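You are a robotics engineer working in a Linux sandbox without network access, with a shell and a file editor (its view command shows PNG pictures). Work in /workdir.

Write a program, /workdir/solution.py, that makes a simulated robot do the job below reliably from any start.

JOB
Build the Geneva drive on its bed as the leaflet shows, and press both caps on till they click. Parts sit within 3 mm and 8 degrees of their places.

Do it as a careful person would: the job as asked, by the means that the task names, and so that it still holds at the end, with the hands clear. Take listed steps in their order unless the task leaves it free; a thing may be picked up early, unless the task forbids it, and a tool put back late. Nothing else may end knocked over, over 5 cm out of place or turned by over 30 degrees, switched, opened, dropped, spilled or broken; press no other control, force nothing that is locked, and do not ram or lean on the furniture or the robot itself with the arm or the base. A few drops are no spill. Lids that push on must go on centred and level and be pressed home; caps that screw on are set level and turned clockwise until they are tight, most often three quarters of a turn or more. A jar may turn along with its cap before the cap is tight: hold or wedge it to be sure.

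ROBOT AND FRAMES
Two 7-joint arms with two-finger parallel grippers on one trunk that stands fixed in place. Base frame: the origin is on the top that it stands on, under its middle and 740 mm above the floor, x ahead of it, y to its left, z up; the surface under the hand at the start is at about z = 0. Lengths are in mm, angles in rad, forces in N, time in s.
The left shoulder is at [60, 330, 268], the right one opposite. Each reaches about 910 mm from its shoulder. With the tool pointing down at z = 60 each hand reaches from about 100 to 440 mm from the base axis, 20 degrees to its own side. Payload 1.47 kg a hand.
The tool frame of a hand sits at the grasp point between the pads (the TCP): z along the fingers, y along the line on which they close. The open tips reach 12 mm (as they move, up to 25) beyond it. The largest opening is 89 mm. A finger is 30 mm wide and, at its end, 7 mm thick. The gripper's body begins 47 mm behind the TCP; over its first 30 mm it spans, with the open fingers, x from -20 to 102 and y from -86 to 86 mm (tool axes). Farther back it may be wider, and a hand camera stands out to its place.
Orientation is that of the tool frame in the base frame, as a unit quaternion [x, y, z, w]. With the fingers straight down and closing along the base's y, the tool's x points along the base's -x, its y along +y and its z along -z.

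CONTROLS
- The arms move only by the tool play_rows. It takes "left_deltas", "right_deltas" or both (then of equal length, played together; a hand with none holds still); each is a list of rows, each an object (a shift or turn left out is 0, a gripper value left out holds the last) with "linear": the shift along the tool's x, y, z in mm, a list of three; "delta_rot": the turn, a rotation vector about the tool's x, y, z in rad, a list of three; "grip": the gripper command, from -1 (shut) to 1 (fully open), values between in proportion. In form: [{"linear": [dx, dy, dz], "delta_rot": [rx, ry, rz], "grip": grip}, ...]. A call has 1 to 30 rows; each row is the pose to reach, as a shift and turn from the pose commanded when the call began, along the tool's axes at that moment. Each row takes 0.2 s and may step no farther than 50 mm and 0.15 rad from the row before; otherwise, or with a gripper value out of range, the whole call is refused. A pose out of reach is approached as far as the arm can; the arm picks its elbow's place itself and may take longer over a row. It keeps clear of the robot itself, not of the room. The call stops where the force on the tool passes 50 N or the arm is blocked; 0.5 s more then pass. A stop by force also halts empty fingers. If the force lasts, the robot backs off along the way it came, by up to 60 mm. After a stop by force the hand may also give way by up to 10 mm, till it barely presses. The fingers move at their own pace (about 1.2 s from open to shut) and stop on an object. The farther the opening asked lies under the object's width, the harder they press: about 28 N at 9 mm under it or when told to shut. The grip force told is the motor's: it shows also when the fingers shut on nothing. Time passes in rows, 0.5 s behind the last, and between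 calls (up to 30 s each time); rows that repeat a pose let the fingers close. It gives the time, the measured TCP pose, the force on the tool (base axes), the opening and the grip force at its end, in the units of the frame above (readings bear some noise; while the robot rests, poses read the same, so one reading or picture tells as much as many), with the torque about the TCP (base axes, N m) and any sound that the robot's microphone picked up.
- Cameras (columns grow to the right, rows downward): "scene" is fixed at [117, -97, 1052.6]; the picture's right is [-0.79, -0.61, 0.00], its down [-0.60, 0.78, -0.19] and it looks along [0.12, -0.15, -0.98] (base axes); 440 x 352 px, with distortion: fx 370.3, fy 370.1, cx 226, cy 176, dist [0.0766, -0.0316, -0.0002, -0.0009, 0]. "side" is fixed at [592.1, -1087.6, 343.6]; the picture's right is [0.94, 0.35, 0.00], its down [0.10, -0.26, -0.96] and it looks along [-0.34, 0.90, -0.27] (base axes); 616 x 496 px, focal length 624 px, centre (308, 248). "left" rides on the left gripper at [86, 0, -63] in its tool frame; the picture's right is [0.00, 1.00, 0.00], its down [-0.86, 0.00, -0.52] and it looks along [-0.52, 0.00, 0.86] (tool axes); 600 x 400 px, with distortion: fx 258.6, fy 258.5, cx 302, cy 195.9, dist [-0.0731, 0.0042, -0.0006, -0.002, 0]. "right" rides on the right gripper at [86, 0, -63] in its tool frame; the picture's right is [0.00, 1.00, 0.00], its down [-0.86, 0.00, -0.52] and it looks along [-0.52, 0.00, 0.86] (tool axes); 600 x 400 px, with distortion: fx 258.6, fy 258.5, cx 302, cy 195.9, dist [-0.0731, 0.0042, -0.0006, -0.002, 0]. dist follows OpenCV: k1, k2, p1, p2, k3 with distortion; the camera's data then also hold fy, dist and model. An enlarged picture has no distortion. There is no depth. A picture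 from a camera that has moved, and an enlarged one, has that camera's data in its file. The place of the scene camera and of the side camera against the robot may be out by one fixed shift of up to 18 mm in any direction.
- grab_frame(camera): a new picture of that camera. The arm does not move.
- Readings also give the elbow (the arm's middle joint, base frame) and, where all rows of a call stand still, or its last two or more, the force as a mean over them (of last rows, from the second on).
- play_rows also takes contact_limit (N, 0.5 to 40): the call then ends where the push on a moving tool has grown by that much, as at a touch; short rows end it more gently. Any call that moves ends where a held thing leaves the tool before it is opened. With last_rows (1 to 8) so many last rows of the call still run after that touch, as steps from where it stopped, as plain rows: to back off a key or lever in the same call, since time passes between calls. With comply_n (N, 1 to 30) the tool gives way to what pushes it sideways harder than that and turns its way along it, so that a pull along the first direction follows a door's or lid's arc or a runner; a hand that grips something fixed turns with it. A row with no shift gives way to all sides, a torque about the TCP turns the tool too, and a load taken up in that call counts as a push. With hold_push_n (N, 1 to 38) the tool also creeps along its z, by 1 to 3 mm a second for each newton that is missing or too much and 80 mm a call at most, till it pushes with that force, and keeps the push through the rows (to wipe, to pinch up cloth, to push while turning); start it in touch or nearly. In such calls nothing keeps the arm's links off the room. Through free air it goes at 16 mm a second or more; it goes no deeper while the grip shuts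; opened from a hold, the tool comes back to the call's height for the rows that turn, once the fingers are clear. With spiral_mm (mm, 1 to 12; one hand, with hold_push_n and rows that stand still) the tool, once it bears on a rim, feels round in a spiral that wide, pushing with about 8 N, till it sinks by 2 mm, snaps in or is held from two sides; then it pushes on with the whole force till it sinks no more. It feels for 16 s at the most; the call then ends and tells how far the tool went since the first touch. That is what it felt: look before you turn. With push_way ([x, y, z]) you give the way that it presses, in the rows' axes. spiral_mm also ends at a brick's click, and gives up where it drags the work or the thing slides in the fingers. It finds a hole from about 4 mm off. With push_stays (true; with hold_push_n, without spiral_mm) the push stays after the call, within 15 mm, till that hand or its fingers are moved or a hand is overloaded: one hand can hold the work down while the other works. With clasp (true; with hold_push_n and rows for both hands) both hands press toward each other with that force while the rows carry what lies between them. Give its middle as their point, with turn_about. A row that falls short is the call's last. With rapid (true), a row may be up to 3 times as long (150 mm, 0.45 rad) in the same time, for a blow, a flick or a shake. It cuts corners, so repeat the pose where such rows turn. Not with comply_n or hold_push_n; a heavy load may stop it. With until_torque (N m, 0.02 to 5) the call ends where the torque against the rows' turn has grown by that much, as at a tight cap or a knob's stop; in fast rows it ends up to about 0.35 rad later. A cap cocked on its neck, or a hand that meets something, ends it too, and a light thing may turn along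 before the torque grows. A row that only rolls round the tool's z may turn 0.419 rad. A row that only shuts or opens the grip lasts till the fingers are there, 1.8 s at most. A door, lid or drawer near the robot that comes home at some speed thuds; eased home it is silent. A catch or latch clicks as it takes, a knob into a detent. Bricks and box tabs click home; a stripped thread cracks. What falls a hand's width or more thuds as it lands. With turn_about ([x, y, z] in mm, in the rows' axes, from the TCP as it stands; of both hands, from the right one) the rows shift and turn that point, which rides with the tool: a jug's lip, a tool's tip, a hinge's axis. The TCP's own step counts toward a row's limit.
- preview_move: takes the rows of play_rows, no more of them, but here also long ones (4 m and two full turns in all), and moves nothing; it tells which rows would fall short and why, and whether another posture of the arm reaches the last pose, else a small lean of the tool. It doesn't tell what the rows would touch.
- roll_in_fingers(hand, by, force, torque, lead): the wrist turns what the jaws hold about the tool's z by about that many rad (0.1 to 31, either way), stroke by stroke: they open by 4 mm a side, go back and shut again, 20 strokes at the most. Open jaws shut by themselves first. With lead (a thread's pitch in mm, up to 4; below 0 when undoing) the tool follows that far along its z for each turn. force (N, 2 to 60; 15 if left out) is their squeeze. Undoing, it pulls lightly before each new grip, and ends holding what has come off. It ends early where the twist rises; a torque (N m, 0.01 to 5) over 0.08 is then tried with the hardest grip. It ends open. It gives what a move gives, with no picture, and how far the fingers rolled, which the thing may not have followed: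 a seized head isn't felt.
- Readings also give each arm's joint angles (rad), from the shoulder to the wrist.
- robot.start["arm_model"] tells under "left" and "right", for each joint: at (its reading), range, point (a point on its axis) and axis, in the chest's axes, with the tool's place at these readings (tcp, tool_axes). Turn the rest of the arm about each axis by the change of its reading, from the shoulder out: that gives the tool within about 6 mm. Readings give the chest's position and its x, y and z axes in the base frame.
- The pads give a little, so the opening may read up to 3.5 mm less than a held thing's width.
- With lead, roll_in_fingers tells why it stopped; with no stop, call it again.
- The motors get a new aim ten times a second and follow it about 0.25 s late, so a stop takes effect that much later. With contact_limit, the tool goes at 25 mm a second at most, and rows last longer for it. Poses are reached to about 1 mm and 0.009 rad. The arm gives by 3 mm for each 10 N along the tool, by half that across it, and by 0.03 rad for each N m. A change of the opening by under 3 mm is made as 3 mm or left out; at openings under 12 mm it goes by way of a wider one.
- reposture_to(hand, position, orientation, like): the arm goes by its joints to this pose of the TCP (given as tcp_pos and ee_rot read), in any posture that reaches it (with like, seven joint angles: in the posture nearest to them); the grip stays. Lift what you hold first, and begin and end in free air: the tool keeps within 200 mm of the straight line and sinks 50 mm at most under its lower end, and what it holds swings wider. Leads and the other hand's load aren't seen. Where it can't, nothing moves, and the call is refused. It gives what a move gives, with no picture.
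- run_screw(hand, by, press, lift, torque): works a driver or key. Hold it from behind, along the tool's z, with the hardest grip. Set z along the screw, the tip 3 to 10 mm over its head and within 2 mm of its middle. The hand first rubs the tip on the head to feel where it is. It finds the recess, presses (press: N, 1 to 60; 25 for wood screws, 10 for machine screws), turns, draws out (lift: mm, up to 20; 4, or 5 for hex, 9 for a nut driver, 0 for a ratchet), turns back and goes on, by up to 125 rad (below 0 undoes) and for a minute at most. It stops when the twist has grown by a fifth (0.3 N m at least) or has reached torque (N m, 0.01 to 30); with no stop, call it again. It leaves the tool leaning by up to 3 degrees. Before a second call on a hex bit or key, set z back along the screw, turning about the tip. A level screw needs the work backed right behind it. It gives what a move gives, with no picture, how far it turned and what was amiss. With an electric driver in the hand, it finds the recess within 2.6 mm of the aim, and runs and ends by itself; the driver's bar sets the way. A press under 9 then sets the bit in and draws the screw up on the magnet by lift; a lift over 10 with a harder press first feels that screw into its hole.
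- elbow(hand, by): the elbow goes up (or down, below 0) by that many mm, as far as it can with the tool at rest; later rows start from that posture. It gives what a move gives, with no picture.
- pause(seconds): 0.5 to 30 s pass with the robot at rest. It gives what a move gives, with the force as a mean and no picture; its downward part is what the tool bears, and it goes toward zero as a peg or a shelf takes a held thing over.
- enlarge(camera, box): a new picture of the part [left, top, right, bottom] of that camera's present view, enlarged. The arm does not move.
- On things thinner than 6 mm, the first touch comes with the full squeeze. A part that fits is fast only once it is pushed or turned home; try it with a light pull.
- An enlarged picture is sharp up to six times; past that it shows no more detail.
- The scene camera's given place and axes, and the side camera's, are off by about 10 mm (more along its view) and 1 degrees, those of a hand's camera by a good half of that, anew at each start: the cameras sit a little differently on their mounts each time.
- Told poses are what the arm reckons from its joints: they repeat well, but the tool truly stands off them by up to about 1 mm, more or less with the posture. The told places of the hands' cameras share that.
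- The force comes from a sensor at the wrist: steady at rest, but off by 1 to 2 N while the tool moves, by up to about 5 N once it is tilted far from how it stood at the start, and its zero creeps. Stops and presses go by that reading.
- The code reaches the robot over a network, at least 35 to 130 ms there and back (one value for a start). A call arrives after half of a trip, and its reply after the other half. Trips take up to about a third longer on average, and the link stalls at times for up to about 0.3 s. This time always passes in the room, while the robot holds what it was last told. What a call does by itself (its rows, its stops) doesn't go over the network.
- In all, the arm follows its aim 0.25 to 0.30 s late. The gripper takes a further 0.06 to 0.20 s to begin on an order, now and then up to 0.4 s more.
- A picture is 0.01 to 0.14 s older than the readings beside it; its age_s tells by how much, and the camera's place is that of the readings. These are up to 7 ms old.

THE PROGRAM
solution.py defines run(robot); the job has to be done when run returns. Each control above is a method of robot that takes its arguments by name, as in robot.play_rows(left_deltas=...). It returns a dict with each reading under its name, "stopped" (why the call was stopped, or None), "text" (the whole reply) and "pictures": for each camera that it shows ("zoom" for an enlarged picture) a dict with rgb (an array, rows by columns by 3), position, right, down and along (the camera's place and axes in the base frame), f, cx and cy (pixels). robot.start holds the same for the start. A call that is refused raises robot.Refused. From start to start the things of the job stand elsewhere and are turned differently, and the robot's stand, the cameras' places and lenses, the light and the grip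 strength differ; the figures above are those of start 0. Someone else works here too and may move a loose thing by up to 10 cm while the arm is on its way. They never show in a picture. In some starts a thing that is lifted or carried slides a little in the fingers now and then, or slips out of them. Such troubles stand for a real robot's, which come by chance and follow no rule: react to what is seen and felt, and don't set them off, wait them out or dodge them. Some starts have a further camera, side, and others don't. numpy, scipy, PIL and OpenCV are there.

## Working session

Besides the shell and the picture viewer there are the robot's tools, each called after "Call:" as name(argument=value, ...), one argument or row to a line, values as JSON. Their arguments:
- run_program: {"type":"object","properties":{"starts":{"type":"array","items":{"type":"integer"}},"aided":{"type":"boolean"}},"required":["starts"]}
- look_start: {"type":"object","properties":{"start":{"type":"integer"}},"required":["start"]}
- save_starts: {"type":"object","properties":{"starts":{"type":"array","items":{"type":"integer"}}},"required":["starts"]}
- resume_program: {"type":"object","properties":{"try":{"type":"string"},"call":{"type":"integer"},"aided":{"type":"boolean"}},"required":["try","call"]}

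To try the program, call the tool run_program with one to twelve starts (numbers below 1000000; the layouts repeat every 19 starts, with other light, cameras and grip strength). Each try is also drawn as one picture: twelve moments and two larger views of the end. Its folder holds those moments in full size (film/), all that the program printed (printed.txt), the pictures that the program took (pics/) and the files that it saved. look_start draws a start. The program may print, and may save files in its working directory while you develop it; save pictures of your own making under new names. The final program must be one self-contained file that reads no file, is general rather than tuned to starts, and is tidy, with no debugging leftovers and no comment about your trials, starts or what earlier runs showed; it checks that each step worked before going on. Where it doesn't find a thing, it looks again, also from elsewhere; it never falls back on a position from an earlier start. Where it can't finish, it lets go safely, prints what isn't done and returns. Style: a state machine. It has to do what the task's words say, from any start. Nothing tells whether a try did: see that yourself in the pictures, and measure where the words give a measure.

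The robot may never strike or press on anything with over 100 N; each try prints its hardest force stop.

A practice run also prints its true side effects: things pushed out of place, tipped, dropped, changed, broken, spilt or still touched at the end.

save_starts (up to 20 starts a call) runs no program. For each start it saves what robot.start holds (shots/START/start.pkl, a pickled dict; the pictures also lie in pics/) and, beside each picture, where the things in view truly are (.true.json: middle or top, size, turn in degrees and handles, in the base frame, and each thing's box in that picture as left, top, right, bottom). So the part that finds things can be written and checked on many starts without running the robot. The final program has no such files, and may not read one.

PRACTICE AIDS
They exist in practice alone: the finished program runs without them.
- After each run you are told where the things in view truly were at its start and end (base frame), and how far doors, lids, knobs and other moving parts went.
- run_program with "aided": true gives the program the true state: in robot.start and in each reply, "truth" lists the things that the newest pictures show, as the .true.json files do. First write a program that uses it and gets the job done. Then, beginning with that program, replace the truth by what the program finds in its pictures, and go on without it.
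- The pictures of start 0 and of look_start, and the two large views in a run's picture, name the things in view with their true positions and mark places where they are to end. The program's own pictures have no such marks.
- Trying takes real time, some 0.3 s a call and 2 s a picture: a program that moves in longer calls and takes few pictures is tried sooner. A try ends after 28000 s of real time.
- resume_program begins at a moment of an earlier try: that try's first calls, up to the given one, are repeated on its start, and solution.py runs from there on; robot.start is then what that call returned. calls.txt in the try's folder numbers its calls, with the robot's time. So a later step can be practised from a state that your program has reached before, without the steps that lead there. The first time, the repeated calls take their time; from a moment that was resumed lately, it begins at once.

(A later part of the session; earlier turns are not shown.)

```bash
cd /workdir; cat src/40_bench.py
```

```text
# ------------------------------------------------------------------ what is known of the bench

# How far a thing's x, y, z and its turns about these may be off when it is looked at.
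RESTING = (4, 4, 0.03, 0.0003, 0.0003, 0.1)
TUMBLED = (4, 4, 6, 0.2, 0.2, 0.2)
SETTLED = (1, 1, 1, 0.02, 0.02, 0.02)
FREE = (10, 10, 10, 0.04, 0.04, 0.06)
IN_HAND = (0.7, 0.7, 2, 0.04, 0.04, 0.02)
ON_POST = (1, 1, 0.03, 0.0003, 0.0003, 0.05)
SLIDING = (0.7, 0.7, 2, 0.005, 0.005, 0.05)

LOW = 23.0      # how high a part is carried where the bench is bare


class Thing:
    """A thing with its pose on what carries it: the bench (None), another thing, or an arm."""

    def __init__(self, kind, base=None, seat=None, depth=0.0):
        self.kind, self.shape = kind, kind.shape
        self.base, self.seat, self.depth = base, seat, depth    # where it belongs, and how far it slides on
        self.carrier, self.local, self.doubt = None, None, 0.0
        self.fitted = self.handled = self.strayed = False       # a strayed part may lie any way up
        self.last_place, self.missed_at, self.searches = None, [], 0

    @property
    def known(self):
        return self.local is not None

    @property
    def pose(self):
        return self.local if self.carrier is None else self.carrier.pose @ self.local

    @property
    def middle(self):
        return apply(self.pose, self.shape.middle)

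    @property
    def home(self):
        return self.base.pose @ self.seat

    @property
    def nominal(self):
        """Its home if what it sits on is turned just as the leaflet shows."""
        return self.base.nominal @ self.seat if self.base else self.pose

    @property
    def height(self):
        """How far it stands above its home."""
        return self.pose[2, 3] - self.home[2, 3]

    @property
    def threaded(self):
        """Whether it is on its post, pin or hexagon, or in its socket."""
        return norm(self.pose[:2, 3] - self.home[:2, 3]) < 4.5 and self.height < self.depth - 1 and self.pose[2, 2] > 0.99

    @property
    def askew(self):
        """How far it is turned from the way the leaflet shows."""
        return wrap(yaw_of(self.pose) - yaw_of(self.nominal), self.kind.period) if self.kind.period else 0.0

    @property
    def may_be_mistaken(self):
        """Whether it looks like another kind from afar, and hasn't been seen from near."""
        return self.kind in LOOKALIKES and not self.handled and (self.doubt > 0 or not self.known)

    @property
    def slack(self):
        return SLIDING if self.threaded else RESTING

    def put(self, pose, carrier=None, doubt=0.0):
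        self.carrier, self.doubt = carrier, doubt
        self.local = pose if carrier is None else inv(carrier.pose) @ pose

    def forget(self):
        self.last_place = self.last_place if self.strayed else self.middle
        self.carrier, self.local, self.fitted, self.strayed = None, None, False, True

    def misses(self, place):
        """How often it was looked for in vain at a place."""
        return sum(norm((place - other)[:2]) < 22 for other in self.missed_at)

    def balls(self, margin):
        return np.c_[apply(self.pose, self.shape.cloud), np.full(len(self.shape.cloud), margin)]


class Bench:
    """The bed, the parts in the leaflet's order, and what else is in the arms' way."""

    def __init__(self, arms):
        self.arms = arms
        self.ground = [arm.linkage.shoulder[:2] for arm in arms]    # places that are known to be on the bench
        self.bed, self.block, self.leaflet = Thing(BED_KIND), Thing(BLOCK_KIND), Thing(LEAFLET_KIND)
        crank = Thing(CRANK_KIND, self.bed, flat(CRANK_POST, 0, 23), 53)
        star = Thing(STAR_KIND, self.bed, flat(STAR_POST, 0, 32), 44)
        self.parts = [Thing(SHORT_KIND, self.bed, flat(CRANK_POST, 0, 15), 61),
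                      Thing(TALL_KIND, self.bed, flat(STAR_POST, 0, 15), 61),
                      crank, Thing(ROLLER_KIND, crank, flat(-35, 0, 8), 12), star,
                      Thing(HANDLE_KIND, crank, flat(0, 0, 33), 10), Thing(DIAL_KIND, star, flat(0, 0, 24), 10),
                      Thing(POINTER_KIND, self.bed, flat(SOCKET, 0, 15), 15),
                      Thing(CAP_KIND, self.bed, flat(CRANK_POST, 0, 66.5), 9.5),
                      Thing(CAP_KIND, self.bed, flat(STAR_POST, 0, 66.5), 9.5)]

    def things(self, but=()):
        """The things whose places are known and that no hand holds."""
        return [thing for thing in (self.bed, self.block, *self.parts)
                if thing.known and thing is not self.held and thing not in but]

    @property
    def cruise(self):
        """The height above which nothing stands on the bench but the leaflet."""
        return max([76] + [apply(thing.pose, thing.shape.corners)[:, 2].max() for thing in self.things()]) + 12

    @property
    def held(self):
        return next((part for part in self.parts if isinstance(part.carrier, Arm)), None)

    @property
    def main_arm(self):
        return min(self.arms, key=lambda arm: norm(arm.linkage.shoulder - self.bed.middle))

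    def way_up(self, part, grasp, low=False):
        """The tool's poses from its grasp on a part to where the part is above everything or, if low, just free."""
        upward = part.depth + 3 if part.threaded or part.kind is POINTER_KIND else 3
        rise = max((0 if low else self.cruise) - part.shape.lowest(part.pose), LOW, upward + 14)
        return [part.pose @ grasp] + ascent(part.pose @ grasp, rise, upward)

    def within_bounds(self, place):
        """Whether a place is neither behind the robot nor behind the leaflet."""
        x, y, _ = apply(inv(self.leaflet.pose), place) if self.leaflet.known else (0, -1, 0)
        return place[0] > -90 and y < (130 if abs(x) > 225 else 0)

    def landing(self, place, eye):
        """Where the line from an eye to a place first meets a thing; else the place itself."""
        ray, offsets = unit(eye - place), np.vstack([thing.balls(0)[:, :3] for thing in self.things()]) - place
        along = offsets @ ray
        return place + ray * along[norm(offsets - np.outer(along, ray), axis=1) < 9].max(initial=0)

    def other(self, arm):
        return self.arms[1 - self.arms.index(arm)]

    def fixtures(self, arm):
        """Balls round what is tall: the mast, the other arm and the leaflet."""
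        balls = [MAST, self.other(arm).balls(STOWED)]
        if self.leaflet.known:
            face = apply(LEAFLET_LEAN, [(x, y, -6) for x in np.linspace(-205, 205, 22) for y in np.linspace(10, 300, 16)])
            rear = [(x, y, z) for x in np.linspace(-190, 190, 7) for y in range(170, 600, 70) for z in (50, 130, 210)]
            balls += [np.c_[apply(self.leaflet.pose, face), np.full(len(face), 14 + self.leaflet.doubt)],
                      np.c_[apply(self.leaflet.pose, rear), np.full(len(rear), 50 + self.leaflet.doubt)]]
        return np.vstack(balls)

    def room(self, arm, touching=(), without=(), leeway=0.0):
        """The space round an arm; it may come right up to the bed's things and to those in touching."""
        exact = [thing for thing in self.things() if thing.fitted or thing in touching or thing is self.bed and not thing.doubt]
        things = [thing.balls(0 if thing in exact else 2.5 - leeway + thing.doubt / 2) for thing in self.things(without)]
        return Room(arm, self.other(arm), self.fixtures(arm) - (0, 0, 0, 2 * leeway), things)

    def free_places(self, part):
        """Poses for a part on bare patches well inside the bench, in easy reach of the arm that is nearest to the bed."""
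        arm = self.main_arm
        places = np.vstack([arc(*arm.linkage.shoulder[:2], radius, -2, 2, 40 / radius) for radius in range(300, 600, 40)])
        ground = cv2.convexHull(np.float32(self.ground))
        inside = np.array([cv2.pointPolygonTest(ground, tuple(place), True) for place in places])
        solid = self.room(arm, without=[part]).solid
        solid = solid[solid[:, 2] < 250]
        clear = (cdist(places, solid[:, :2]) - solid[:, 3]).min(1) - part.shape.radius
        merit, away = np.minimum(clear, 90) + 0.5 * np.minimum(inside, 100), norm(places - part.middle[:2], axis=1)
        usable = np.flatnonzero((clear > 25) & (inside > -30))
        best = {k for weight in (0.3, 0.03) for k in usable[np.argsort((weight * away - merit)[usable])[:5]]}
        return [flat(*places[k], 0, yaw) for k in best for yaw in np.arange(8) * TAU / 8]


class Room:
    """Tells which poses an arm can take without touching anything."""

    def __init__(self, arm, other, fixtures, things):
        self.arm, self.linkage = arm, arm.linkage
        self.solid = np.vstack([fixtures, arm.linkage.column, *things])
        self.tall = np.vstack([fixtures, *(balls[balls[:, 2] > 30][::7] for balls in things)])
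        # The robot keeps a hand well away from the other arm and from its own arm's foot.
        self.guarded = np.vstack([self.solid, other.balls(STOWED) + (0, 0, 0, 70), arm.linkage.column + (0, 0, 0, 8),
                                  (*arm.linkage.shoulder[:2], 55, 82)])

    def gap(self, tool, opening, held=None):
        """The least distance from the hand, and what it holds, to anything else."""
        bodies = [(hand_shape(round(opening)), tool, self.guarded)] + ([(held.shape, tool @ held.local, self.solid)] if held else [])
        return min(min(gap_to_boxes(shape, pose, balls), shape.lowest(pose)) for shape, pose, balls in bodies)

    def reaches(self, tool, spare=0.0):
        """Whether the arm gets there, with that much to spare both ways, and its links stay clear."""
        if any(norm(pose[:3, 3] - tool[:3, 3]) < 20 and norm(rotvec(inv(pose) @ tool)) < 0.15 for pose in self.arm.barred):
            return False
        outward = unit((tool[:3, 3] - self.linkage.shoulder) * (1, 1, 0))
        for shift in {-spare / 3, 0, spare}:
            joints = self.linkage.posture(shifted(tool, shift * outward))
            if joints is None:
                return False
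            links = self.linkage.balls(joints)
            if gap_between(links, self.tall) < 5 or (links[:, 2] - links[:, 3]).min() < 35:
                return False
        return True

    def rate(self, tool, opening, above):
        """How good a pose is to come down to from the one above; None if it won't do."""
        wrist = abs(self.linkage.polar(tool)[3])
        if wrist > 2.7 or self.gap(tool, opening) < 0.5 or not (self.reaches(tool, 12) and self.reaches(above, 12)):
            return None
        gap = min(self.gap(tool + share * (above - tool), opening) for share in (0.1, 0.3, 0.6, 1))
        straightness = max(0.5 - abs(self.linkage.posture(tool)[5]), 0)     # a straight wrist moves jerkily
        return min(gap, 9) - 0.6 * wrist ** 2 - 25 * straightness if gap > 0.5 else None

    def routes(self, goal, opening, held=None):
        """Lists of poses that lead clear of everything from the arm's place to the goal; with a load, the lowest first."""
        here = self.arm.pose
        ends = [(pose[:3, 3], self.gap(pose, opening, held) - 0.5, self.reaches(pose)) for pose in (here, goal)]

        def passable(pose):
            near = [end for end in ends if norm(pose[:3, 3] - end[0]) < 100]
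            return (self.gap(pose, opening, held) >= min([8] + [end[1] for end in near])
                    and (self.reaches(pose) or not all(end[2] for end in near)))

        ways = detours(self.arm.polar(), self.linkage.polar(goal))
        for stations in sorted(ways, key=lambda way: way[0][2]) if held else ways:
            poses = self.arm.swing(*stations)
            if all(map(passable, poses[2::4])) and all(map(passable, poses)):
                yield poses


def detours(start, end):
    """Lists of polar stations that lead to the end: the direct way first, then higher, nearer in, or at random."""
    low, chance = max(start[2], end[2]), np.random.default_rng(0)
    ways = [[np.r_[at[0], min(at[1], farthest), height, at[3:]] for at in (start, end)]
            for height in [low, low + 50, low + 100] + [z for z in (250, 340, 420) if z > low + 120]
            for farthest in [1000] + [limit for limit in (560, 440, 320) if limit < max(start[1], end[1])]]
    yield from ([first, last, end] for first, last in ways)
    for first, last in ways * 25:
        between = first + (last - first) * np.sort(chance.uniform(-0.2, 1.2, (2, 7)), axis=0).clip(0, 1)
        between[:, :2] = np.maximum(chance.normal(between[:, :2], (0.15, 50)), (-np.inf, 100))
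        yield [first, *between, last, end]


# ------------------------------------------------------------------ choosing a grasp

TILTS = ((0,), (0.2, -0.2), (0.37, -0.37), (0.55, -0.5), (0.72, -0.58), (0.9,))
PICKS = (-0.5, -0.3, -0.13, 0, 0.3, 0.6, 0.9)       # the tool's tilts for taking a part that lies over
STEEPEST = (-0.55, 1.1)                             # and the most that it tilts to stand it up


def grasp_pose(grip, yaw, tilt):
    """The tool in a part's frame, with the fingers' lowest corner just above the grip's low end."""
    side = -1 if tilt < 0 else 1
    lead = min(15 * np.cos(tilt), max(3.5, 0.15 * (grip.high - grip.low) / max(abs(np.tan(tilt)), 1e-6)))
    corner = np.array([grip.x - side * lead * np.cos(yaw), -side * lead * np.sin(yaw), grip.low + 1.5])
    axes = pointing_down(yaw, tilt)
    return frame(corner - axes @ (-15 * side, 0, tip_reach(grip.width)), axes)


def ascent(tool, rise, upward=3.0):
    """Poses that raise the tool by rise: straight up at first, then back along the fingers."""
    low = shifted(tool, (0, 0, min(upward, rise)))
    return straight(tool, low, 6) + straight(low, shifted(low, tool[:3, 2] * max(rise - upward, 0) / tool[2, 2]), 16)


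def twins(kind, pose):
    """All the poses in which a part looks as it does in the given one."""
    return [pose @ flat(yaw=yaw) for yaw in np.arange(0, TAU - 0.01, kind.period or TAU / 24)]


def nearest_twin(kind, pose, other):
    """Of the poses in which a part looks as it does in the given one, the nearest to the other."""
    turn = yaw_of(inv(pose) @ other)
    return pose @ flat(yaw=turn - (wrap(turn, kind.period) if kind.period else 0))


def stance_for(part, rotation, grasp, opening):
    """A held part's pose, turned so, as low over the origin as it and the hand can go."""
    pose = part.shape.standing(rotation)
    return shifted(pose, (0, 0, max(1 - hand_shape(round(opening)).lowest(pose @ grasp), 0)))


def lying_ways(part, play):
    """Grasps on a part that lies over, with stances to leave it in, as (merit, grip, grasp, stance).

    Best is to stand it up; next, to turn it part of the way; last, to take it as it lies to where there is more room.
    """
    kind, floor = part.kind, part.shape.lowest(part.pose)
    holds = [(grip, flip[:3, :3]) for grip in kind.grips for flip in kind.flips] + [(grip, spin((TAU / 4, 0, 0))) for grip in kind.pinches]
    for (grip, base, yaw), pick in product([(*hold, yaw) for hold in holds for yaw in hold[0].yaws], PICKS):
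        ahead, aside, up = part.pose[2, :3] @ base @ spin((0, 0, yaw))
        tilt = wrap(np.arctan2(-ahead, up) - 0.3) + 0.3 + pick
        axes, end = base @ pointing_down(yaw, tilt), np.clip(tilt, *STEEPEST)
        short = abs(tilt - end)
        aims = [(60, part.pose[:3, :3]), (3 * short + (10 + 20 * short) * (short > kind.steady), pointing_down(yaw, end) @ axes.T)]
        for along, deep in product((-11, -8, -4, 0, 4, 8, 11), (2.5, 3.5, 5, 7)) if abs(aside) < 0.72 else ():
            grasp = frame(grip.middle - axes @ (along, 0, tip_reach(grip.width) - deep), axes)
            if fingers_shape(grip.width).lowest(part.pose @ grasp) > floor + 1.2:
                for cost, rotation in aims[:1 + (grip in kind.grips)]:
                    stance = stance_for(part, rotation, grasp, grip.width + play)
                    if part.shape.lowest(stance) < 2.5:
                        yield round(min(15 - abs(along), 1.5 * deep, 7) - 10 * abs(aside) - cost), grip, grasp, stance


@dataclass
class Plan:
    """An arm, its grasp in the part's frame, and the pose in which the part is to be left."""

    arm: Arm
    grip: Grip
    grasp: np.ndarray
    opening: float
    goal: np.ndarray
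    final: bool = False     # else the part is only set down where it can be taken anew


def best_goal(room, start, goals, grasp, opening, cruise):
    """The best of the goals to take a part to from its start, as (merit, goal), or None."""
    rated = [(room.rate(goal @ grasp, opening, shifted(goal @ grasp, (0, 0, cruise - goal[2, 3]))), goal) for goal in goals]
    return max(((merit - 0.02 * norm((goal - start)[:3, 3]) - 0.5 * norm(rotvec(goal @ inv(start))), goal)
                for merit, goal in rated if merit is not None), key=itemgetter(0), default=None)


class Planner:
    """Finds a way for one of the arms, the first if it can, to move a part; a tight plan keeps less clearance."""

    def __init__(self, bench, part, arms, tight=False):
        self.bench, self.part = bench, part
        self.play = 5.0 if tight else 11.0      # how much wider than the part the jaws open
        self.rooms = [(bench.room(arm, [part], leeway=3.0 * tight), bench.room(arm, without=[part])) for arm in arms]

    def best(self, choice, ways):
        """The best plan for an arm among some (grip, grasp, goals), or None."""
        (here, there), part = self.rooms[choice], self.part
        picks = [(here.rate(part.pose @ grasp, grip.width + self.play, self.bench.way_up(part, grasp)[-1]), grip, grasp, goals)
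                 for grip, grasp, goals in ways if (part.pose @ grasp)[2, 2] < -0.5]
        plans = []
        for merit, grip, grasp, goals in sorted((pick for pick in picks if pick[0] is not None), key=lambda pick: -pick[0]):
            end = best_goal(there, part.pose, goals, grasp, grip.width + self.play, self.bench.cruise)
            if end:
                plans.append((merit + end[0], Plan(here.arm, grip, grasp, grip.width + self.play, end[1])))
            if len(plans) * len(goals) >= 16:
                break
        return max(plans, key=itemgetter(0))[1] if plans else None

    def to(self, goals):
        """Plans to take the part to one of the goals, the least tilted first."""
        for level, choice in sorted(np.ndindex(len(TILTS), len(self.rooms)), key=lambda pair: pair[0] + 1.5 * pair[1]):
            for grip in self.part.kind.grips:
                yield self.best(choice, [(grip, grasp_pose(grip, yaw, tilt), goals) for tilt in TILTS[level] for yaw in grip.yaws])

    def upright(self, places):
        """Plans to take a part that lies over to one of the places, and stand it up there if that can be done."""
        ways = sorted(lying_ways(self.part, self.play), key=lambda way: -way[0])
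        for _, group in groupby(ways, key=itemgetter(0)):
            group = [(grip, grasp, [place @ stance for place in places]) for _, grip, grasp, stance in group]
            for choice in range(len(self.rooms)):
                yield self.best(choice, group)

    def plan(self):
        """Straight to the part's home if that can be done, else to a better place on the bench."""
        part = self.part
        for plan in filter(None, self.to(twins(part.kind, part.nominal if part.threaded else part.home))):
            return replace(plan, final=True)
        places = [] if part.threaded else self.bench.free_places(part)
        return next(filter(None, self.to(places) if part.pose[2, 2] > 0.75 else self.upright(places)), None)
```

```bash
cd /workdir; sed -n '/def routes/,/^# ---/p' src_033/40_bench.py; cat src/45_pilot.py; cat dev/pl.py; cat dev/rt.py
```

```text
    def routes(self, goal, opening, held=None):
        """Lists of poses that lead clear of everything from the arm's place to the goal."""
        here = self.arm.pose
        ends = [(pose[:3, 3], self.gap(pose, opening, held) - 0.5, self.reaches(pose)) for pose in (here, goal)]

        def passable(pose):
            near = [end for end in ends if norm(pose[:3, 3] - end[0]) < 100]
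            return (self.gap(pose, opening, held) >= min([8] + [end[1] for end in near])
                    and (self.reaches(pose) or not all(end[2] for end in near)))

        for stations in detours(self.arm.polar(), self.linkage.polar(goal)):
            poses = self.arm.swing(*stations)
            if all(map(passable, poses[2::4])) and all(map(passable, poses)):
                yield poses


def detours(start, end):
    """Lists of polar stations that lead to the end: the direct way first, then higher, nearer in, or at random."""
    low = max(start[2], end[2])
    for height in sorted({low, low + 50, *(z for z in (250, 340, 420) if z > low)}):
        for farthest in [1000] + [limit for limit in (560, 440, 320) if limit < max(start[1], end[1])]:
            yield [np.r_[at[0], min(at[1], farthest), height, at[3:]] for at in (start, end)] + [end]
    chance = np.random.default_rng(0)
    for _ in range(400):
        stations = [start + (end - start) * share for share in np.sort(chance.random(2) * 1.4 - 0.2).clip(0, 1)]
        for station in stations:
            station[:3] += chance.normal(0, 0.2), chance.normal(0, 80), abs(chance.normal(0, 120))
            station[1] = max(station[1], 100)
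        yield stations + [end]


# ------------------------------------------------------------------ choosing a grasp


# ------------------------------------------------------------------ moving about


class Trouble(Exception):
    """A step didn't work."""


def viewpoints(arm, target, distance, turn=0.0, aside=0.0):
    """Tool poses from which the camera has a point ahead of it (or that far aside), the most upright first."""
    bearing = arm.linkage.polar(frame(target))[0]
    for (tilt, share), change in product(((0, 1), (0, 0.6), (0.4, 0.6), (0.8, 0.4), (1.1, 0.2)), (1, 1.25, 0.8, 1.5)):
        axes = pointing_down(bearing + share * turn, tilt)
        yield frame(target - axes @ apply(arm.mount, (aside, 0, distance * change)), axes)


class Pilot:
    """Takes one arm at a time over the bench, with the other one folded away."""

    def __init__(self, bench):
        self.bench = bench

    def route(self, arm, goal, opening=None):
        """A clear way to a pose that the robot agrees to, or None."""
        routes = self.bench.room(arm).routes(goal, opening or arm.opening, self.bench.held)
        return next(filter(arm.can, islice(routes, 12)), None)

    def stow(self, arm):
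        """Folds an arm away at its own side."""
        if arm.stowed:
            return
        high = arm.polar()
        high[1:3] = min(high[1], 520), 420
        arm.follow(self.bench.leaflet.known and self.route(arm, arm.rest) or arm.swing(high, arm.linkage.polar(arm.rest)))
        arm.repose(arm.rest, STOWED)
        arm.stowed = True

    def travel(self, arm, goal, opening=None):
        """Takes an arm to a pose; tells whether there is a clear way to it."""
        if arm.stowed:
            self.stow(self.bench.other(arm))
            arm.stowed = False
        poses = self.route(arm, goal, opening)
        if poses is None:
            arm.barred.append(goal)
            return False
        self.follow(arm, poses, opening)
        return True

    def follow(self, arm, poses, opening=None):
        arrived, reason = arm.follow(poses, opening), arm.reply["stopped"]
        if reason:
            raise Trouble(reason)
        if arm.contorted and not self.bench.held:
            self.stow(arm)
        if arm.stowed or not arrived:
            arm.barred.append(poses[-1])
            raise Trouble("the arm fell short")

    def skim(self, arm, goal):
        """Carries the held part toward a goal at its present height, as far as the bench is bare."""
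        bench, part, room = self.bench, self.bench.held, self.bench.room(arm)
        end, rise = arm.linkage.polar(goal), bench.cruise - part.shape.lowest(part.pose)
        end[2] = arm.pose[2, 3]

        def clear(tool):
            ball = np.r_[apply(tool @ part.local, part.shape.middle)[:2], 10, part.shape.radius + 40]
            return gap_to_boxes(BED, bench.bed.pose, ball[None]) > 0 and all(
                room.gap(pose, arm.opening, part) > 12 and room.reaches(pose, 12) for pose in [tool, *ascent(tool, rise)[::-3]])

        poses = list(takewhile(clear, arm.swing(end)))
        if poses and arm.can(poses):
            self.follow(arm, poses)

    def go(self, arm, goal, opening=None):
        if not self.travel(arm, goal, opening):
            raise Trouble("there is no clear way")

    def descend(self, arm, poses):
        """Takes a hand down among the things, feeling for whatever may be in its way."""
        if not (arm.can(poses) and arm.play(poses, contact_limit=5)):
            arm.barred.append(poses[-1])
            raise Trouble(arm.reply["stopped"] or "the arm can't get down there")

    def rise(self, arm, plumb=False):
        """Takes a hand, and what it holds, up above the things."""
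        held = self.bench.held
        by = self.bench.cruise - (held.shape.lowest(held.pose) if held else arm.pose[2, 3] - 25)
        if by > 0:
            arm.play(ascent(arm.pose, by, by if plumb else 3))

    def face(self, arm, target, *manner):
        """Brings an arm's camera to look at a point; tells whether there is a place to do so from."""
        room, fixtures = self.bench.room(arm), self.bench.fixtures(arm)

        def serves(pose):
            sight = np.c_[np.linspace(target, (pose @ arm.mount)[:3, 3], 16)[3:], np.zeros(13)]
            return (pose[2, 3] > self.bench.cruise + 30 and gap_between(sight, fixtures) > -8
                    and room.gap(pose, WIDEST) > 15 and room.reaches(pose, 12))

        poses = filter(serves, viewpoints(arm, target, *manner))
        return any(self.travel(arm, pose, WIDEST) for pose in islice(poses, 3))
from util import *
from tab import truth
import sys
class FR:
    def __init__(s,st): s.start=st
NM={'bed':'drive bed','star wheel':'star wheel','crank wheel':'crank wheel','dial':'index dial','handle':'crank handle','pointer':'dial pointer','tall collar':'tall collar','short collar':'short collar','cap':'post cap','roller':'pin roller'}
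def mypose(t,kind):
    p=flat(0,0,0,np.radians(t['yaw'])+np.pi*(kind in(CRANK_KIND,HANDLE_KIND))); p[:3,3]=np.array(t['centre'])-p[:3,:3]@kind.shape.middle; p[2,3]=kind.rest; return p
def setup(s):
    r=FR(pickle.load(open(f'shots/{s}/start.pkl','rb'))); arms=[Arm(r,h) for h in('right','left')]; B=Bench(arms); T=truth(s)
    for th in [B.bed]+B.parts:
        t=[t for t in T if t['name']==NM[th.kind.name]][0]; T.remove(t); th.put(mypose(t,th.kind))
    B.block.put(shifted(B.parts[7].pose,(0,0,-8)))
    t=min([t for t in T if t['name']=='leaflet'],key=lambda t:norm(t['centre'])); B.leaflet.put(flat(*t['centre'][:2],0,np.radians(t['yaw']))@flat(0,-96),doubt=4)
    return B,arms
if __name__=='__main__':
  for s in map(int,sys.argv[1:]):
    B,arms=setup(s); o=[]; t0=time.time()
    for p in B.parts:
        order=[B.main_arm,B.other(B.main_arm)]
        pl=Planner(B,p,order).plan()
        if pl and not pl.final: o.append('STAGE')
        if pl is None: o.append(p.kind.name[:5]+':NONE')
        else:
            a=pl.arm; tilt=np.degrees(a.linkage.polar(p.pose@pl.grasp)[5])
            h1=B.way_up(p,pl.grasp)[-1]; h2=shifted(pl.goal@pl.grasp,(0,0,B.cruise-pl.goal[2,3]))
            a.pose=a.rest; a.joints=STOWED; r1=next(B.room(a).routes(h1,89),None)
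            a.pose=h1; a.joints=a.linkage.posture(h1); p.put(h1@inv(pl.grasp),a); r2=next(B.room(a).routes(h2,pl.grip.width,p),None)
            o.append(f"{p.kind.name[:5]}:{a.side[0]}{tilt:.0f}/{pl.opening-pl.grip.width:.0f}"+('k' if pl.grip.x else '')+('' if r1 else '!1')+('!2' if not r2 else f'^{max(q[2,3] for q in r2):.0f}' if max(q[2,3] for q in r2)>max(h1[2,3],h2[2,3])+1 else ''))
        p.put(p.home,p.base); p.fitted=True
    print(s,' '.join(x for x in o if ':r0/1' not in x or '!' in x or '^' in x),f'{time.time()-t0:.0f}s',flush=True)
from pl import *
B,arms=setup(14)
for p in B.parts[:2]: p.put(p.home,p.base); p.fitted=True
p=B.parts[2]; pl=Planner(B,p,arms).plan(); a=pl.arm
h1=B.way_up(p,pl.grasp)[-1]; h2=shifted(pl.goal@pl.grasp,(0,0,B.cruise+10-pl.goal[2,3]))
a.pose=h1; a.joints=a.linkage.posture(h1); p.put(h1@inv(pl.grasp),a); room=B.room(a)
print(a.polar(),a.linkage.polar(h2))
for k,st in enumerate(islice(detours(a.polar(),a.linkage.polar(h2)),4)):
    print(st[0][:3],' '.join(f"{room.gap(q,24,p):.0f}{'' if room.reaches(q) else 'P' if a.linkage.posture(q) is None else 'L'}" for q in a.swing(*st)))
```

```bash
cd /workdir; cat src/60_build.py
```

```text
# ------------------------------------------------------------------ the job

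MOST_STEPS = 500
MOST_TROUBLES = 24      # with any one part

State = Enum("State", "SURVEY SEARCH RELOCATE EXAMINE CALIBRATE CHOOSE APPROACH GRASP CARRY ALIGN INSERT TRUE_UP "
                      "RELEASE PRESS CHECK SET_DOWN INSPECT RECOVER FINISH")


class Builder:
    """The state machine; each state is the method of its name, and returns the next."""

    def __init__(self, robot):
        self.robot = robot
        self.arms = [Arm(robot, "right"), Arm(robot, "left")]
        self.scene, self.scene_aligned = Camera(robot, "scene"), False
        self.bench = Bench(self.arms)
        self.pilot = Pilot(self.bench)
        self.arm = self.part = self.plan = self.lookouts = None
        self.troubles = Counter()

    def run(self):
        state = State.SURVEY
        for _ in range(MOST_STEPS):
            if state is State.FINISH or self.troubles[self.part] > MOST_TROUBLES:
                break
            state = self.step(state)
        self.step(State.FINISH)
        missing = [part.kind.name for part in self.bench.parts if not part.fitted]
        print("Not fitted: " + ", ".join(missing) if missing else "The Geneva drive is built.")

    def step(self, state):
        try:
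            return getattr(self, state.name.lower())()
        except (Trouble, self.robot.Refused) as trouble:
            print(f"{state.name} ({self.part.kind.name if self.part else 'bed'}): {trouble}")
            self.troubles[self.part] += 1
            return State.RECOVER

    # ---- finding things

    def sought(self):
        """The things to look for: the bed until a camera has been trued by it, then the loose parts."""
        if not (self.bench.bed.known and any(arm.calibrated for arm in self.arms)):
            return [self.bench.bed]
        return [part for part in self.bench.parts if part.carrier is None]

    def found(self):
        """Whether enough is known to go on: everything at first, later the part that is due."""
        return self.bench.bed.known and all(thing.known for thing in ([self.part] if self.part else self.sought()))

    def scan(self, view, doubt, within=500):
        """Searches a wide picture; for a strayed part it takes up the best lead that is near enough to its last place."""
        part, lost = self.part, self.part and self.part.strayed
        take_stock(self.bench, view, [thing for thing in self.sought() if not (lost and thing is part)], doubt)
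        if lost and not part.known:
            hints = [(norm((place - part.last_place)[:2]), strength, part.misses(place), place)
                     for strength, place in leads(self.bench, view, part) if self.bench.within_bounds(place)]
            rated = [(min(away, 250) - 500 * strength + 150 * misses, place) for away, strength, misses, place in hints
                     if away < within and misses < 2 and strength > 0.48 - 0.2 * part.searches]
            if rated:
                part.put(frame(min(rated, key=itemgetter(0))[1] - part.shape.middle), doubt=doubt + 10)

    def survey(self):
        """Looks over the bench with the scene camera."""
        for arm in self.arms:
            self.pilot.stow(arm)
        view, bed = self.scene.panorama(), self.bench.bed
        if not self.scene_aligned and bed.known and not bed.doubt:
            self.scene_aligned = align_scene(self.bench, self.scene, view)
        self.scan(view, 4 if self.scene_aligned else 35)
        arms = sorted(self.arms, key=lambda arm: not arm.calibrated)
        self.lookouts = product(arms, ((0.5, 600), (0, 330), (1.2, 330), (-0.7, 400), (1.9, 250)))
        return State.CHOOSE if self.found() else State.SEARCH

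    def search(self):
        """Looks for what is missing from one more place, with a hand's camera."""
        for self.arm, (bearing, distance) in self.lookouts:
            linkage = self.arm.linkage
            target = linkage.from_polar(np.r_[-bearing * np.sign(linkage.shoulder[1]), distance, np.zeros(5)])[:3, 3]
            if self.bench.within_bounds(target) and self.pilot.face(self.arm, target, 520):
                self.scan(self.arm.camera.panorama(2), 4 if self.arm.calibrated else 25)
                return State.CHOOSE if self.found() else State.SEARCH
        if self.part is None and self.bench.bed.known:
            return State.CHOOSE
        lost = self.part or self.bench.bed
        lost.missed_at, lost.searches = [], lost.searches + 1
        self.troubles[self.part] += 4
        raise Trouble("it is nowhere to be seen")

    def relocate(self):
        """Looks round the place where the part was last; from over its home it may have dropped into it."""
        arm, part = self.arm, self.part
        if part.known:
            part.forget()
        if part.last_place is None:
            return State.SURVEY
        if norm((part.last_place - apply(part.home, part.shape.middle))[:2]) < 10 and not part.misses(part.last_place):
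            part.put(part.home)
            return State.CHOOSE
        for turn in (0, 1.6, -1.6):
            if self.pilot.face(arm, part.last_place * (1, 1, 0), 330, turn):
                self.scan(arm.camera.panorama(2), 2 if arm.calibrated else 25, 220)
            if part.known:
                return State.CHOOSE
        return State.SURVEY

    def examine(self):
        """Finds out how a strayed part lies, looking from several sides."""
        arm, part, looks = self.arm, self.part, []
        place, reach = part.middle, 20 + part.doubt
        for turn in (0, 1.6, -1.6, 0.7, -0.7, 2.5, -2.5):
            if len(looks) < 3 and self.pilot.face(arm, place, 230, turn):
                view = arm.camera.close_up(place + (reach + part.shape.radius) * np.vstack([np.eye(3), -np.eye(3)]))
                looks.append((view, screens(self.bench, arm, part)))
        score, pose = find_pose(looks, part.kind, part.pose, reach) if looks else (0, None)
        if score < (0.55 if len(looks) > 1 else 0.7) - 0.04 * max(part.searches - 1, 0) or not self.bench.within_bounds(pose[:3, 3]):
            self.miss(2)
        part.put(pose)
        part.strayed = False
        return State.CHOOSE

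    def calibrate(self):
        """Learns where the arm's camera truly sits, from several looks at the bed."""
        arm, bench, sightings = self.arm, self.bench, []
        bed, guess, reach = bench.bed, bench.bed.pose, 25 + bench.bed.doubt
        for manner in ((420, 0, 0), (230, -1.4, 0), (260, 0, 100), (260, 0, -100), (230, 1.4, 0)):
            if self.pilot.face(arm, apply(guess, BED.middle), *manner):
                view = arm.camera.close_up(surroundings(BED, guess, reach - 10))
                score, pose = match(view, BED_KIND, guess, screens(bench, arm, bed), reach, 0.06, FREE)
                if score > 0.45:
                    sightings.append((view.pose @ inv(arm.camera.fix), inv(view.pose) @ pose))
                    guess, reach = flat(*pose[:2, 3], 0, yaw_of(pose)), 35
        while len(sightings) >= (3 if bed.doubt else 2):
            fix, place, misfits = fit_mount(sightings, bed)
            if misfits.max() < 2:
                arm.camera.fix, arm.calibrated = fix, True
                bed.put(place)
                return State.CHOOSE if self.part else State.SURVEY
            del sightings[misfits.argmax()]
        bed.missed_at.append(bed.middle)
        if bed.doubt:
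            bed.forget()
        raise Trouble("the bed isn't seen well enough")

    # ---- taking a part

    def choose(self):
        """Takes up the next step of the leaflet, and plans the grasp for it."""
        bench = self.bench
        if not any(arm.calibrated for arm in self.arms):
            self.arm = bench.main_arm
            return State.CALIBRATE
        self.part = part = next((part for part in bench.parts if not part.fitted), None)
        if part is None:
            return State.INSPECT
        if not part.known:
            return State.SURVEY
        arms = sorted(self.arms, key=lambda arm: (not arm.calibrated, arm is not self.arm))
        if part.strayed:
            self.arm = arms[0]
            return State.EXAMINE
        self.plan = Planner(bench, part, arms).plan() or Planner(bench, part, arms, tight=True).plan()
        if self.plan is None:
            for arm in arms:
                arm.barred = []
            raise Trouble("there is no way to take it")
        self.arm = self.plan.arm
        return State.APPROACH if self.arm.calibrated else State.CALIBRATE

    def miss(self, weight=1):
        self.part.missed_at += [self.part.middle] * weight
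        self.part.forget()
        raise Trouble("it is not where it was")

    def approach(self):
        """Goes over the part and looks at it; plans anew if it isn't as was thought."""
        arm, part, bench = self.arm, self.part, self.bench
        self.pilot.go(arm, bench.way_up(part, self.plan.grasp)[-1], WIDEST)
        before, reach = part.pose, 14 + part.doubt
        view, others = arm.camera.close_up(surroundings(part.shape, before, reach + 6)), screens(bench, arm, part)
        rivals = [part] + [other for other in bench.parts if other.kind is not part.kind and part.may_be_mistaken and other.may_be_mistaken]
        fits = {rival: match(view, rival.kind, before, others, reach, np.pi if part.doubt else 0.12, part.slack) for rival in rivals}
        found = max(fits, key=lambda rival: fits[rival][0])
        score, pose = fits[found]
        if score < 0.45:
            self.miss()
        if found is not part:
            part.local, part.doubt = found.local, found.doubt
            found.put(pose)
            return State.CHOOSE
        part.put(nearest_twin(part.kind, pose, before), part.carrier)
        if part.kind is POINTER_KIND and not part.handled:
            bench.block.put(shifted(pose, (0, 0, -part.kind.rest)))
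        shift, turn = norm(part.middle - apply(before, part.shape.middle)), norm(rotvec(part.pose @ inv(before)))
        return State.GRASP if shift < 8 and turn < 0.12 else State.CHOOSE

    def grasp(self):
        arm, part, grip = self.arm, self.part, self.plan.grip
        way = self.bench.way_up(part, self.plan.grasp)
        arm.play(straight(arm.pose, way[-1]), self.plan.opening)
        self.pilot.descend(arm, way[-2::-1])
        if not locate(self.bench, arm, part, 6, slack=part.slack):
            self.miss()
        arm.move(frame((part.pose @ self.plan.grasp)[:3, 3], arm.pose[:3, :3]), 3)
        arm.grip(grip.width - 10)
        if not arm.holds(grip.width):
            raise Trouble(f"the jaws closed to {arm.opening:.0f} mm")
        threaded, arm.clicked = part.threaded, False
        part.put(part.pose, arm)
        part.handled, part.missed_at, part.searches = True, [], 0
        part.local[1, 3] -= apply(part.local, grip.middle)[1]
        if threaded:
            return State.INSERT
        if not arm.play(self.bench.way_up(part, inv(part.local), low=True)[1:]) and arm.reply["stopped"]:
            raise Trouble(arm.reply["stopped"])
        return State.CARRY if self.plan.final else State.SET_DOWN

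    # ---- fitting it

    def tool_for(self, pose, rise=0.0):
        """Where the tool has to be for the held part to stand that far above a pose."""
        return shifted(pose, (0, 0, rise)) @ inv(self.part.local)

    def goal(self):
        """The part's home, turned the way that is nearest to the plan."""
        return nearest_twin(self.part.kind, self.part.home, self.plan.goal)

    def feel_held(self):
        if not self.arm.holds(self.plan.grip.width):
            raise Trouble("it is not in the hand")

    def sight_held(self):
        """Looks how the part lies in the fingers."""
        self.feel_held()
        locate(self.bench, self.arm, self.part, 5, slack=IN_HAND)

    def sight_base(self, turn):
        """Looks at the bed and at what the part goes onto; that may have turned by up to turn."""
        arm, bench, base = self.arm, self.bench, self.part.base
        if not (locate(bench, arm, bench.bed, 8) or locate(bench, arm, bench.bed, 110, 0.8)):
            raise Trouble("the bed is not where it was")
        if base is not bench.bed:
            locate(bench, arm, base, 2, turn, ON_POST)

    def carry(self):
        above = self.tool_for(self.goal(), self.bench.cruise + 10 - self.part.home[2, 3])
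        self.pilot.skim(self.arm, above)
        self.pilot.rise(self.arm)
        self.feel_held()
        if not self.pilot.travel(self.arm, above):
            self.troubles[self.part] += 1
            return State.SET_DOWN
        self.sight_held()
        self.sight_base(0.5)
        return State.ALIGN

    def align(self):
        """Brings the part down to just above its place, and looks again from there."""
        arm, part = self.arm, self.part
        high = self.tool_for(self.goal(), self.bench.cruise - part.home[2, 3])
        if self.bench.room(arm).gap(self.tool_for(self.goal()), self.plan.grip.width) < -2:
            return State.SET_DOWN
        arm.move(high, 20)
        self.pilot.descend(arm, straight(high, self.tool_for(self.goal(), part.depth + 8), 15))
        self.sight_held()
        self.sight_base(0)
        return State.INSERT

    def slide(self, to, step, limit):
        """Lowers the held part toward a height, giving way sideways, till it meets that much resistance."""
        self.arm.lift(to - self.part.height, step=step, comply_n=1, contact_limit=limit)
        self.feel_held()

    def enter(self):
        """Finds the way in: straight down, then from places round about."""
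        arm, part = self.arm, self.part
        ahead = pointing_down(yaw_of(arm.pose))
        for x, y in ((0, 0), (0, 0), (2, 0), (-2, 0), (0, 2), (0, -2), (4, 0), (-4, 0)):
            arm.move(shifted(self.tool_for(self.goal(), part.depth + 3), ahead @ (x, y, 0)), 3, contact_limit=5)
            self.slide(part.depth - 11, 1, 15 if part.kind is CAP_KIND else 8)
            if part.height < part.depth - 3:
                return
            arm.lift(part.depth + 6 - part.height, step=4)
            self.sight_held()
            self.sight_base(0.2)
        raise Trouble("it doesn't go on")

    def wiggle(self):
        """Turns the part to and fro under a light push."""
        arm, part, axes = self.arm, self.part, self.part.pose[:3, :3]
        for way, turn in product((1, -1), (0.02, 0.04, 0.06, 0.08)):
            if part.height > 2:
                tool = self.tool_for(frame(part.pose[:3, 3], axes) @ flat(yaw=way * turn))
                arm.play([tool] * 3, hold_push_n=4, push_way=(-arm.pose[2, :3]).tolist())

    def insert(self):
        part = self.part
        if not part.threaded:
            self.enter()
        if part.height > 14:
            self.slide(13, 5, 12)
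        if part.height > 2 or part.kind not in (CAP_KIND, ROLLER_KIND):
            self.slide(-3, 1, 5)
        if part.height > 2 and part.kind.period:
            self.wiggle()
        if part.height > 2 or part.kind is CAP_KIND:
            self.sight_held()
        if part.height > (2 if part.kind.period else 7):
            raise Trouble(f"it stops {part.height:.1f} mm short")
        return State.TRUE_UP if part.kind is HANDLE_KIND and abs(part.askew) > 0.05 else State.RELEASE

    def true_up(self):
        """Turns the crank back by its handle, going past the mark by the play of the hexagon."""
        part = self.part
        start, turn = part.pose, -part.askew
        yaws = np.r_[np.arange(0, abs(turn) + 0.05, 0.025), abs(turn)] * np.sign(turn)
        self.arm.play([self.tool_for(start @ flat(yaw=yaw)) for yaw in yaws], contact_limit=10)
        part.base.local = part.base.seat @ flat(yaw=part.askew)
        return State.RELEASE

    def release(self):
        arm, part = self.arm, self.part
        pose = shifted(self.goal(), (0, 0, part.height if part.kind is CAP_KIND else 0))
        arm.grip(self.plan.opening)
        part.put(pose, part.base)
        arm.lift(self.bench.cruise - pose[2, 3], step=15)
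        return State.PRESS if part.kind is CAP_KIND else State.CHECK

    def press(self):
        """Pushes on a cap with the shut fingertips, ever harder, till it clicks."""
        arm, part = self.arm, self.part
        arm.grip(0)
        axes = pointing_down(yaw_of(arm.pose))
        tool = frame(apply(part.pose, (0, 0, 15)) - axes @ (0, 0, tip_reach(0)), axes)
        arm.move(shifted(tool, (0, 0, 20)), 15)
        arm.move(shifted(tool, (0, 0, 6)), 7, contact_limit=5)
        arm.move(shifted(tool, (0, 0, -6)), 2, contact_limit=3)
        for push in (10, 20, 30, 38, 38):
            if not arm.clicked:
                arm.play([arm.pose] * 8, hold_push_n=push)
        arm.lift(35, step=15)
        if not arm.clicked:
            raise Trouble("it hasn't clicked")
        part.local, part.fitted = part.seat, True
        return State.CHOOSE

    def verify(self):
        """Looks whether the part sits in its place."""
        part = self.part
        part.fitted = False
        if not locate(self.bench, self.arm, part, 3, 0.3 * (part.kind is HANDLE_KIND), SLIDING):
            part.forget()
            raise Trouble("it is not seen in its place")
        if not part.threaded or part.height > 4 or part.kind is HANDLE_KIND and abs(part.askew) > 0.1:
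            raise Trouble(f"it sits {part.height:.1f} mm high and {np.degrees(part.askew):.0f} degrees off")
        part.local, part.fitted = part.seat @ flat(yaw=yaw_of(part.local)), True

    def check(self):
        self.arm.grip(WIDEST)
        self.sight_base(0.5)
        self.verify()
        return State.CHOOSE

    def inspect(self):
        """Looks once more at the parts that lie on top."""
        if self.pilot.face(self.arm, self.bench.bed.middle, 230) and locate(self.bench, self.arm, self.bench.bed, 8):
            for self.part in self.bench.parts[5:8]:
                self.verify()
        return State.FINISH

    # ---- when something is amiss

    def lay_down(self):
        """Lowers the held part till it touches, lets go of it and draws back."""
        arm, part = self.arm, self.part
        arm.lift(-part.shape.lowest(part.pose) - 4, step=1.5, contact_limit=2.5)
        arm.grip(self.plan.opening)
        part.forget()
        arm.move(arm.pose @ flat(z=-35), 10)
        arm.lift(self.bench.cruise + 25 - arm.pose[2, 3], step=20)

    def set_down(self):
        """Takes the held part to a bare patch of the bench."""
        arm, part, bench, grasp = self.arm, self.part, self.bench, inv(self.part.local)
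        stance = stance_for(part, self.plan.goal[:3, :3], grasp, self.plan.opening)
        goals = [place @ stance for place in bench.free_places(part)]
        end = best_goal(bench.room(arm), part.pose, goals, grasp, self.plan.opening, bench.cruise)
        if end is None:
            raise Trouble("there is no place to set it down")
        above = self.tool_for(end[1], LOW)
        if not self.pilot.route(arm, above):
            self.pilot.rise(arm)
        self.pilot.go(arm, above)
        self.sight_held()
        self.pilot.descend(arm, straight(arm.pose, self.tool_for(end[1], 7), 15))
        self.lay_down()
        self.troubles[part] += 1
        return State.RELOCATE

    def recover(self):
        """Gets the hand clear after a step that failed, and goes back as far as need be."""
        arm, part = self.arm, self.part
        if part is None or arm.stowed and not self.bench.held:
            return State.SURVEY
        arm.wait(1.5)
        if self.bench.held and arm.holds(self.plan.grip.width):
            self.pilot.rise(arm, plumb=True)
            return State.CARRY if self.plan.final and self.troubles[part] % 3 else State.SET_DOWN
        if self.bench.held:
            part.forget()
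        if self.plan and arm.opening < self.plan.opening - 3:
            arm.grip(self.plan.opening)
        self.pilot.rise(arm)
        return State.CHOOSE if part.known and part.threaded else State.RELOCATE

    def finish(self):
        """Puts down what is still in the hand, and folds both arms away."""
        if self.bench.held:
            self.step(State.SET_DOWN)
        if self.bench.held:
            self.lay_down()
        for arm in self.arms:
            if not arm.stowed:
                self.pilot.rise(arm)
                self.pilot.stow(arm)


def run(robot):
    Builder(robot).run()
```

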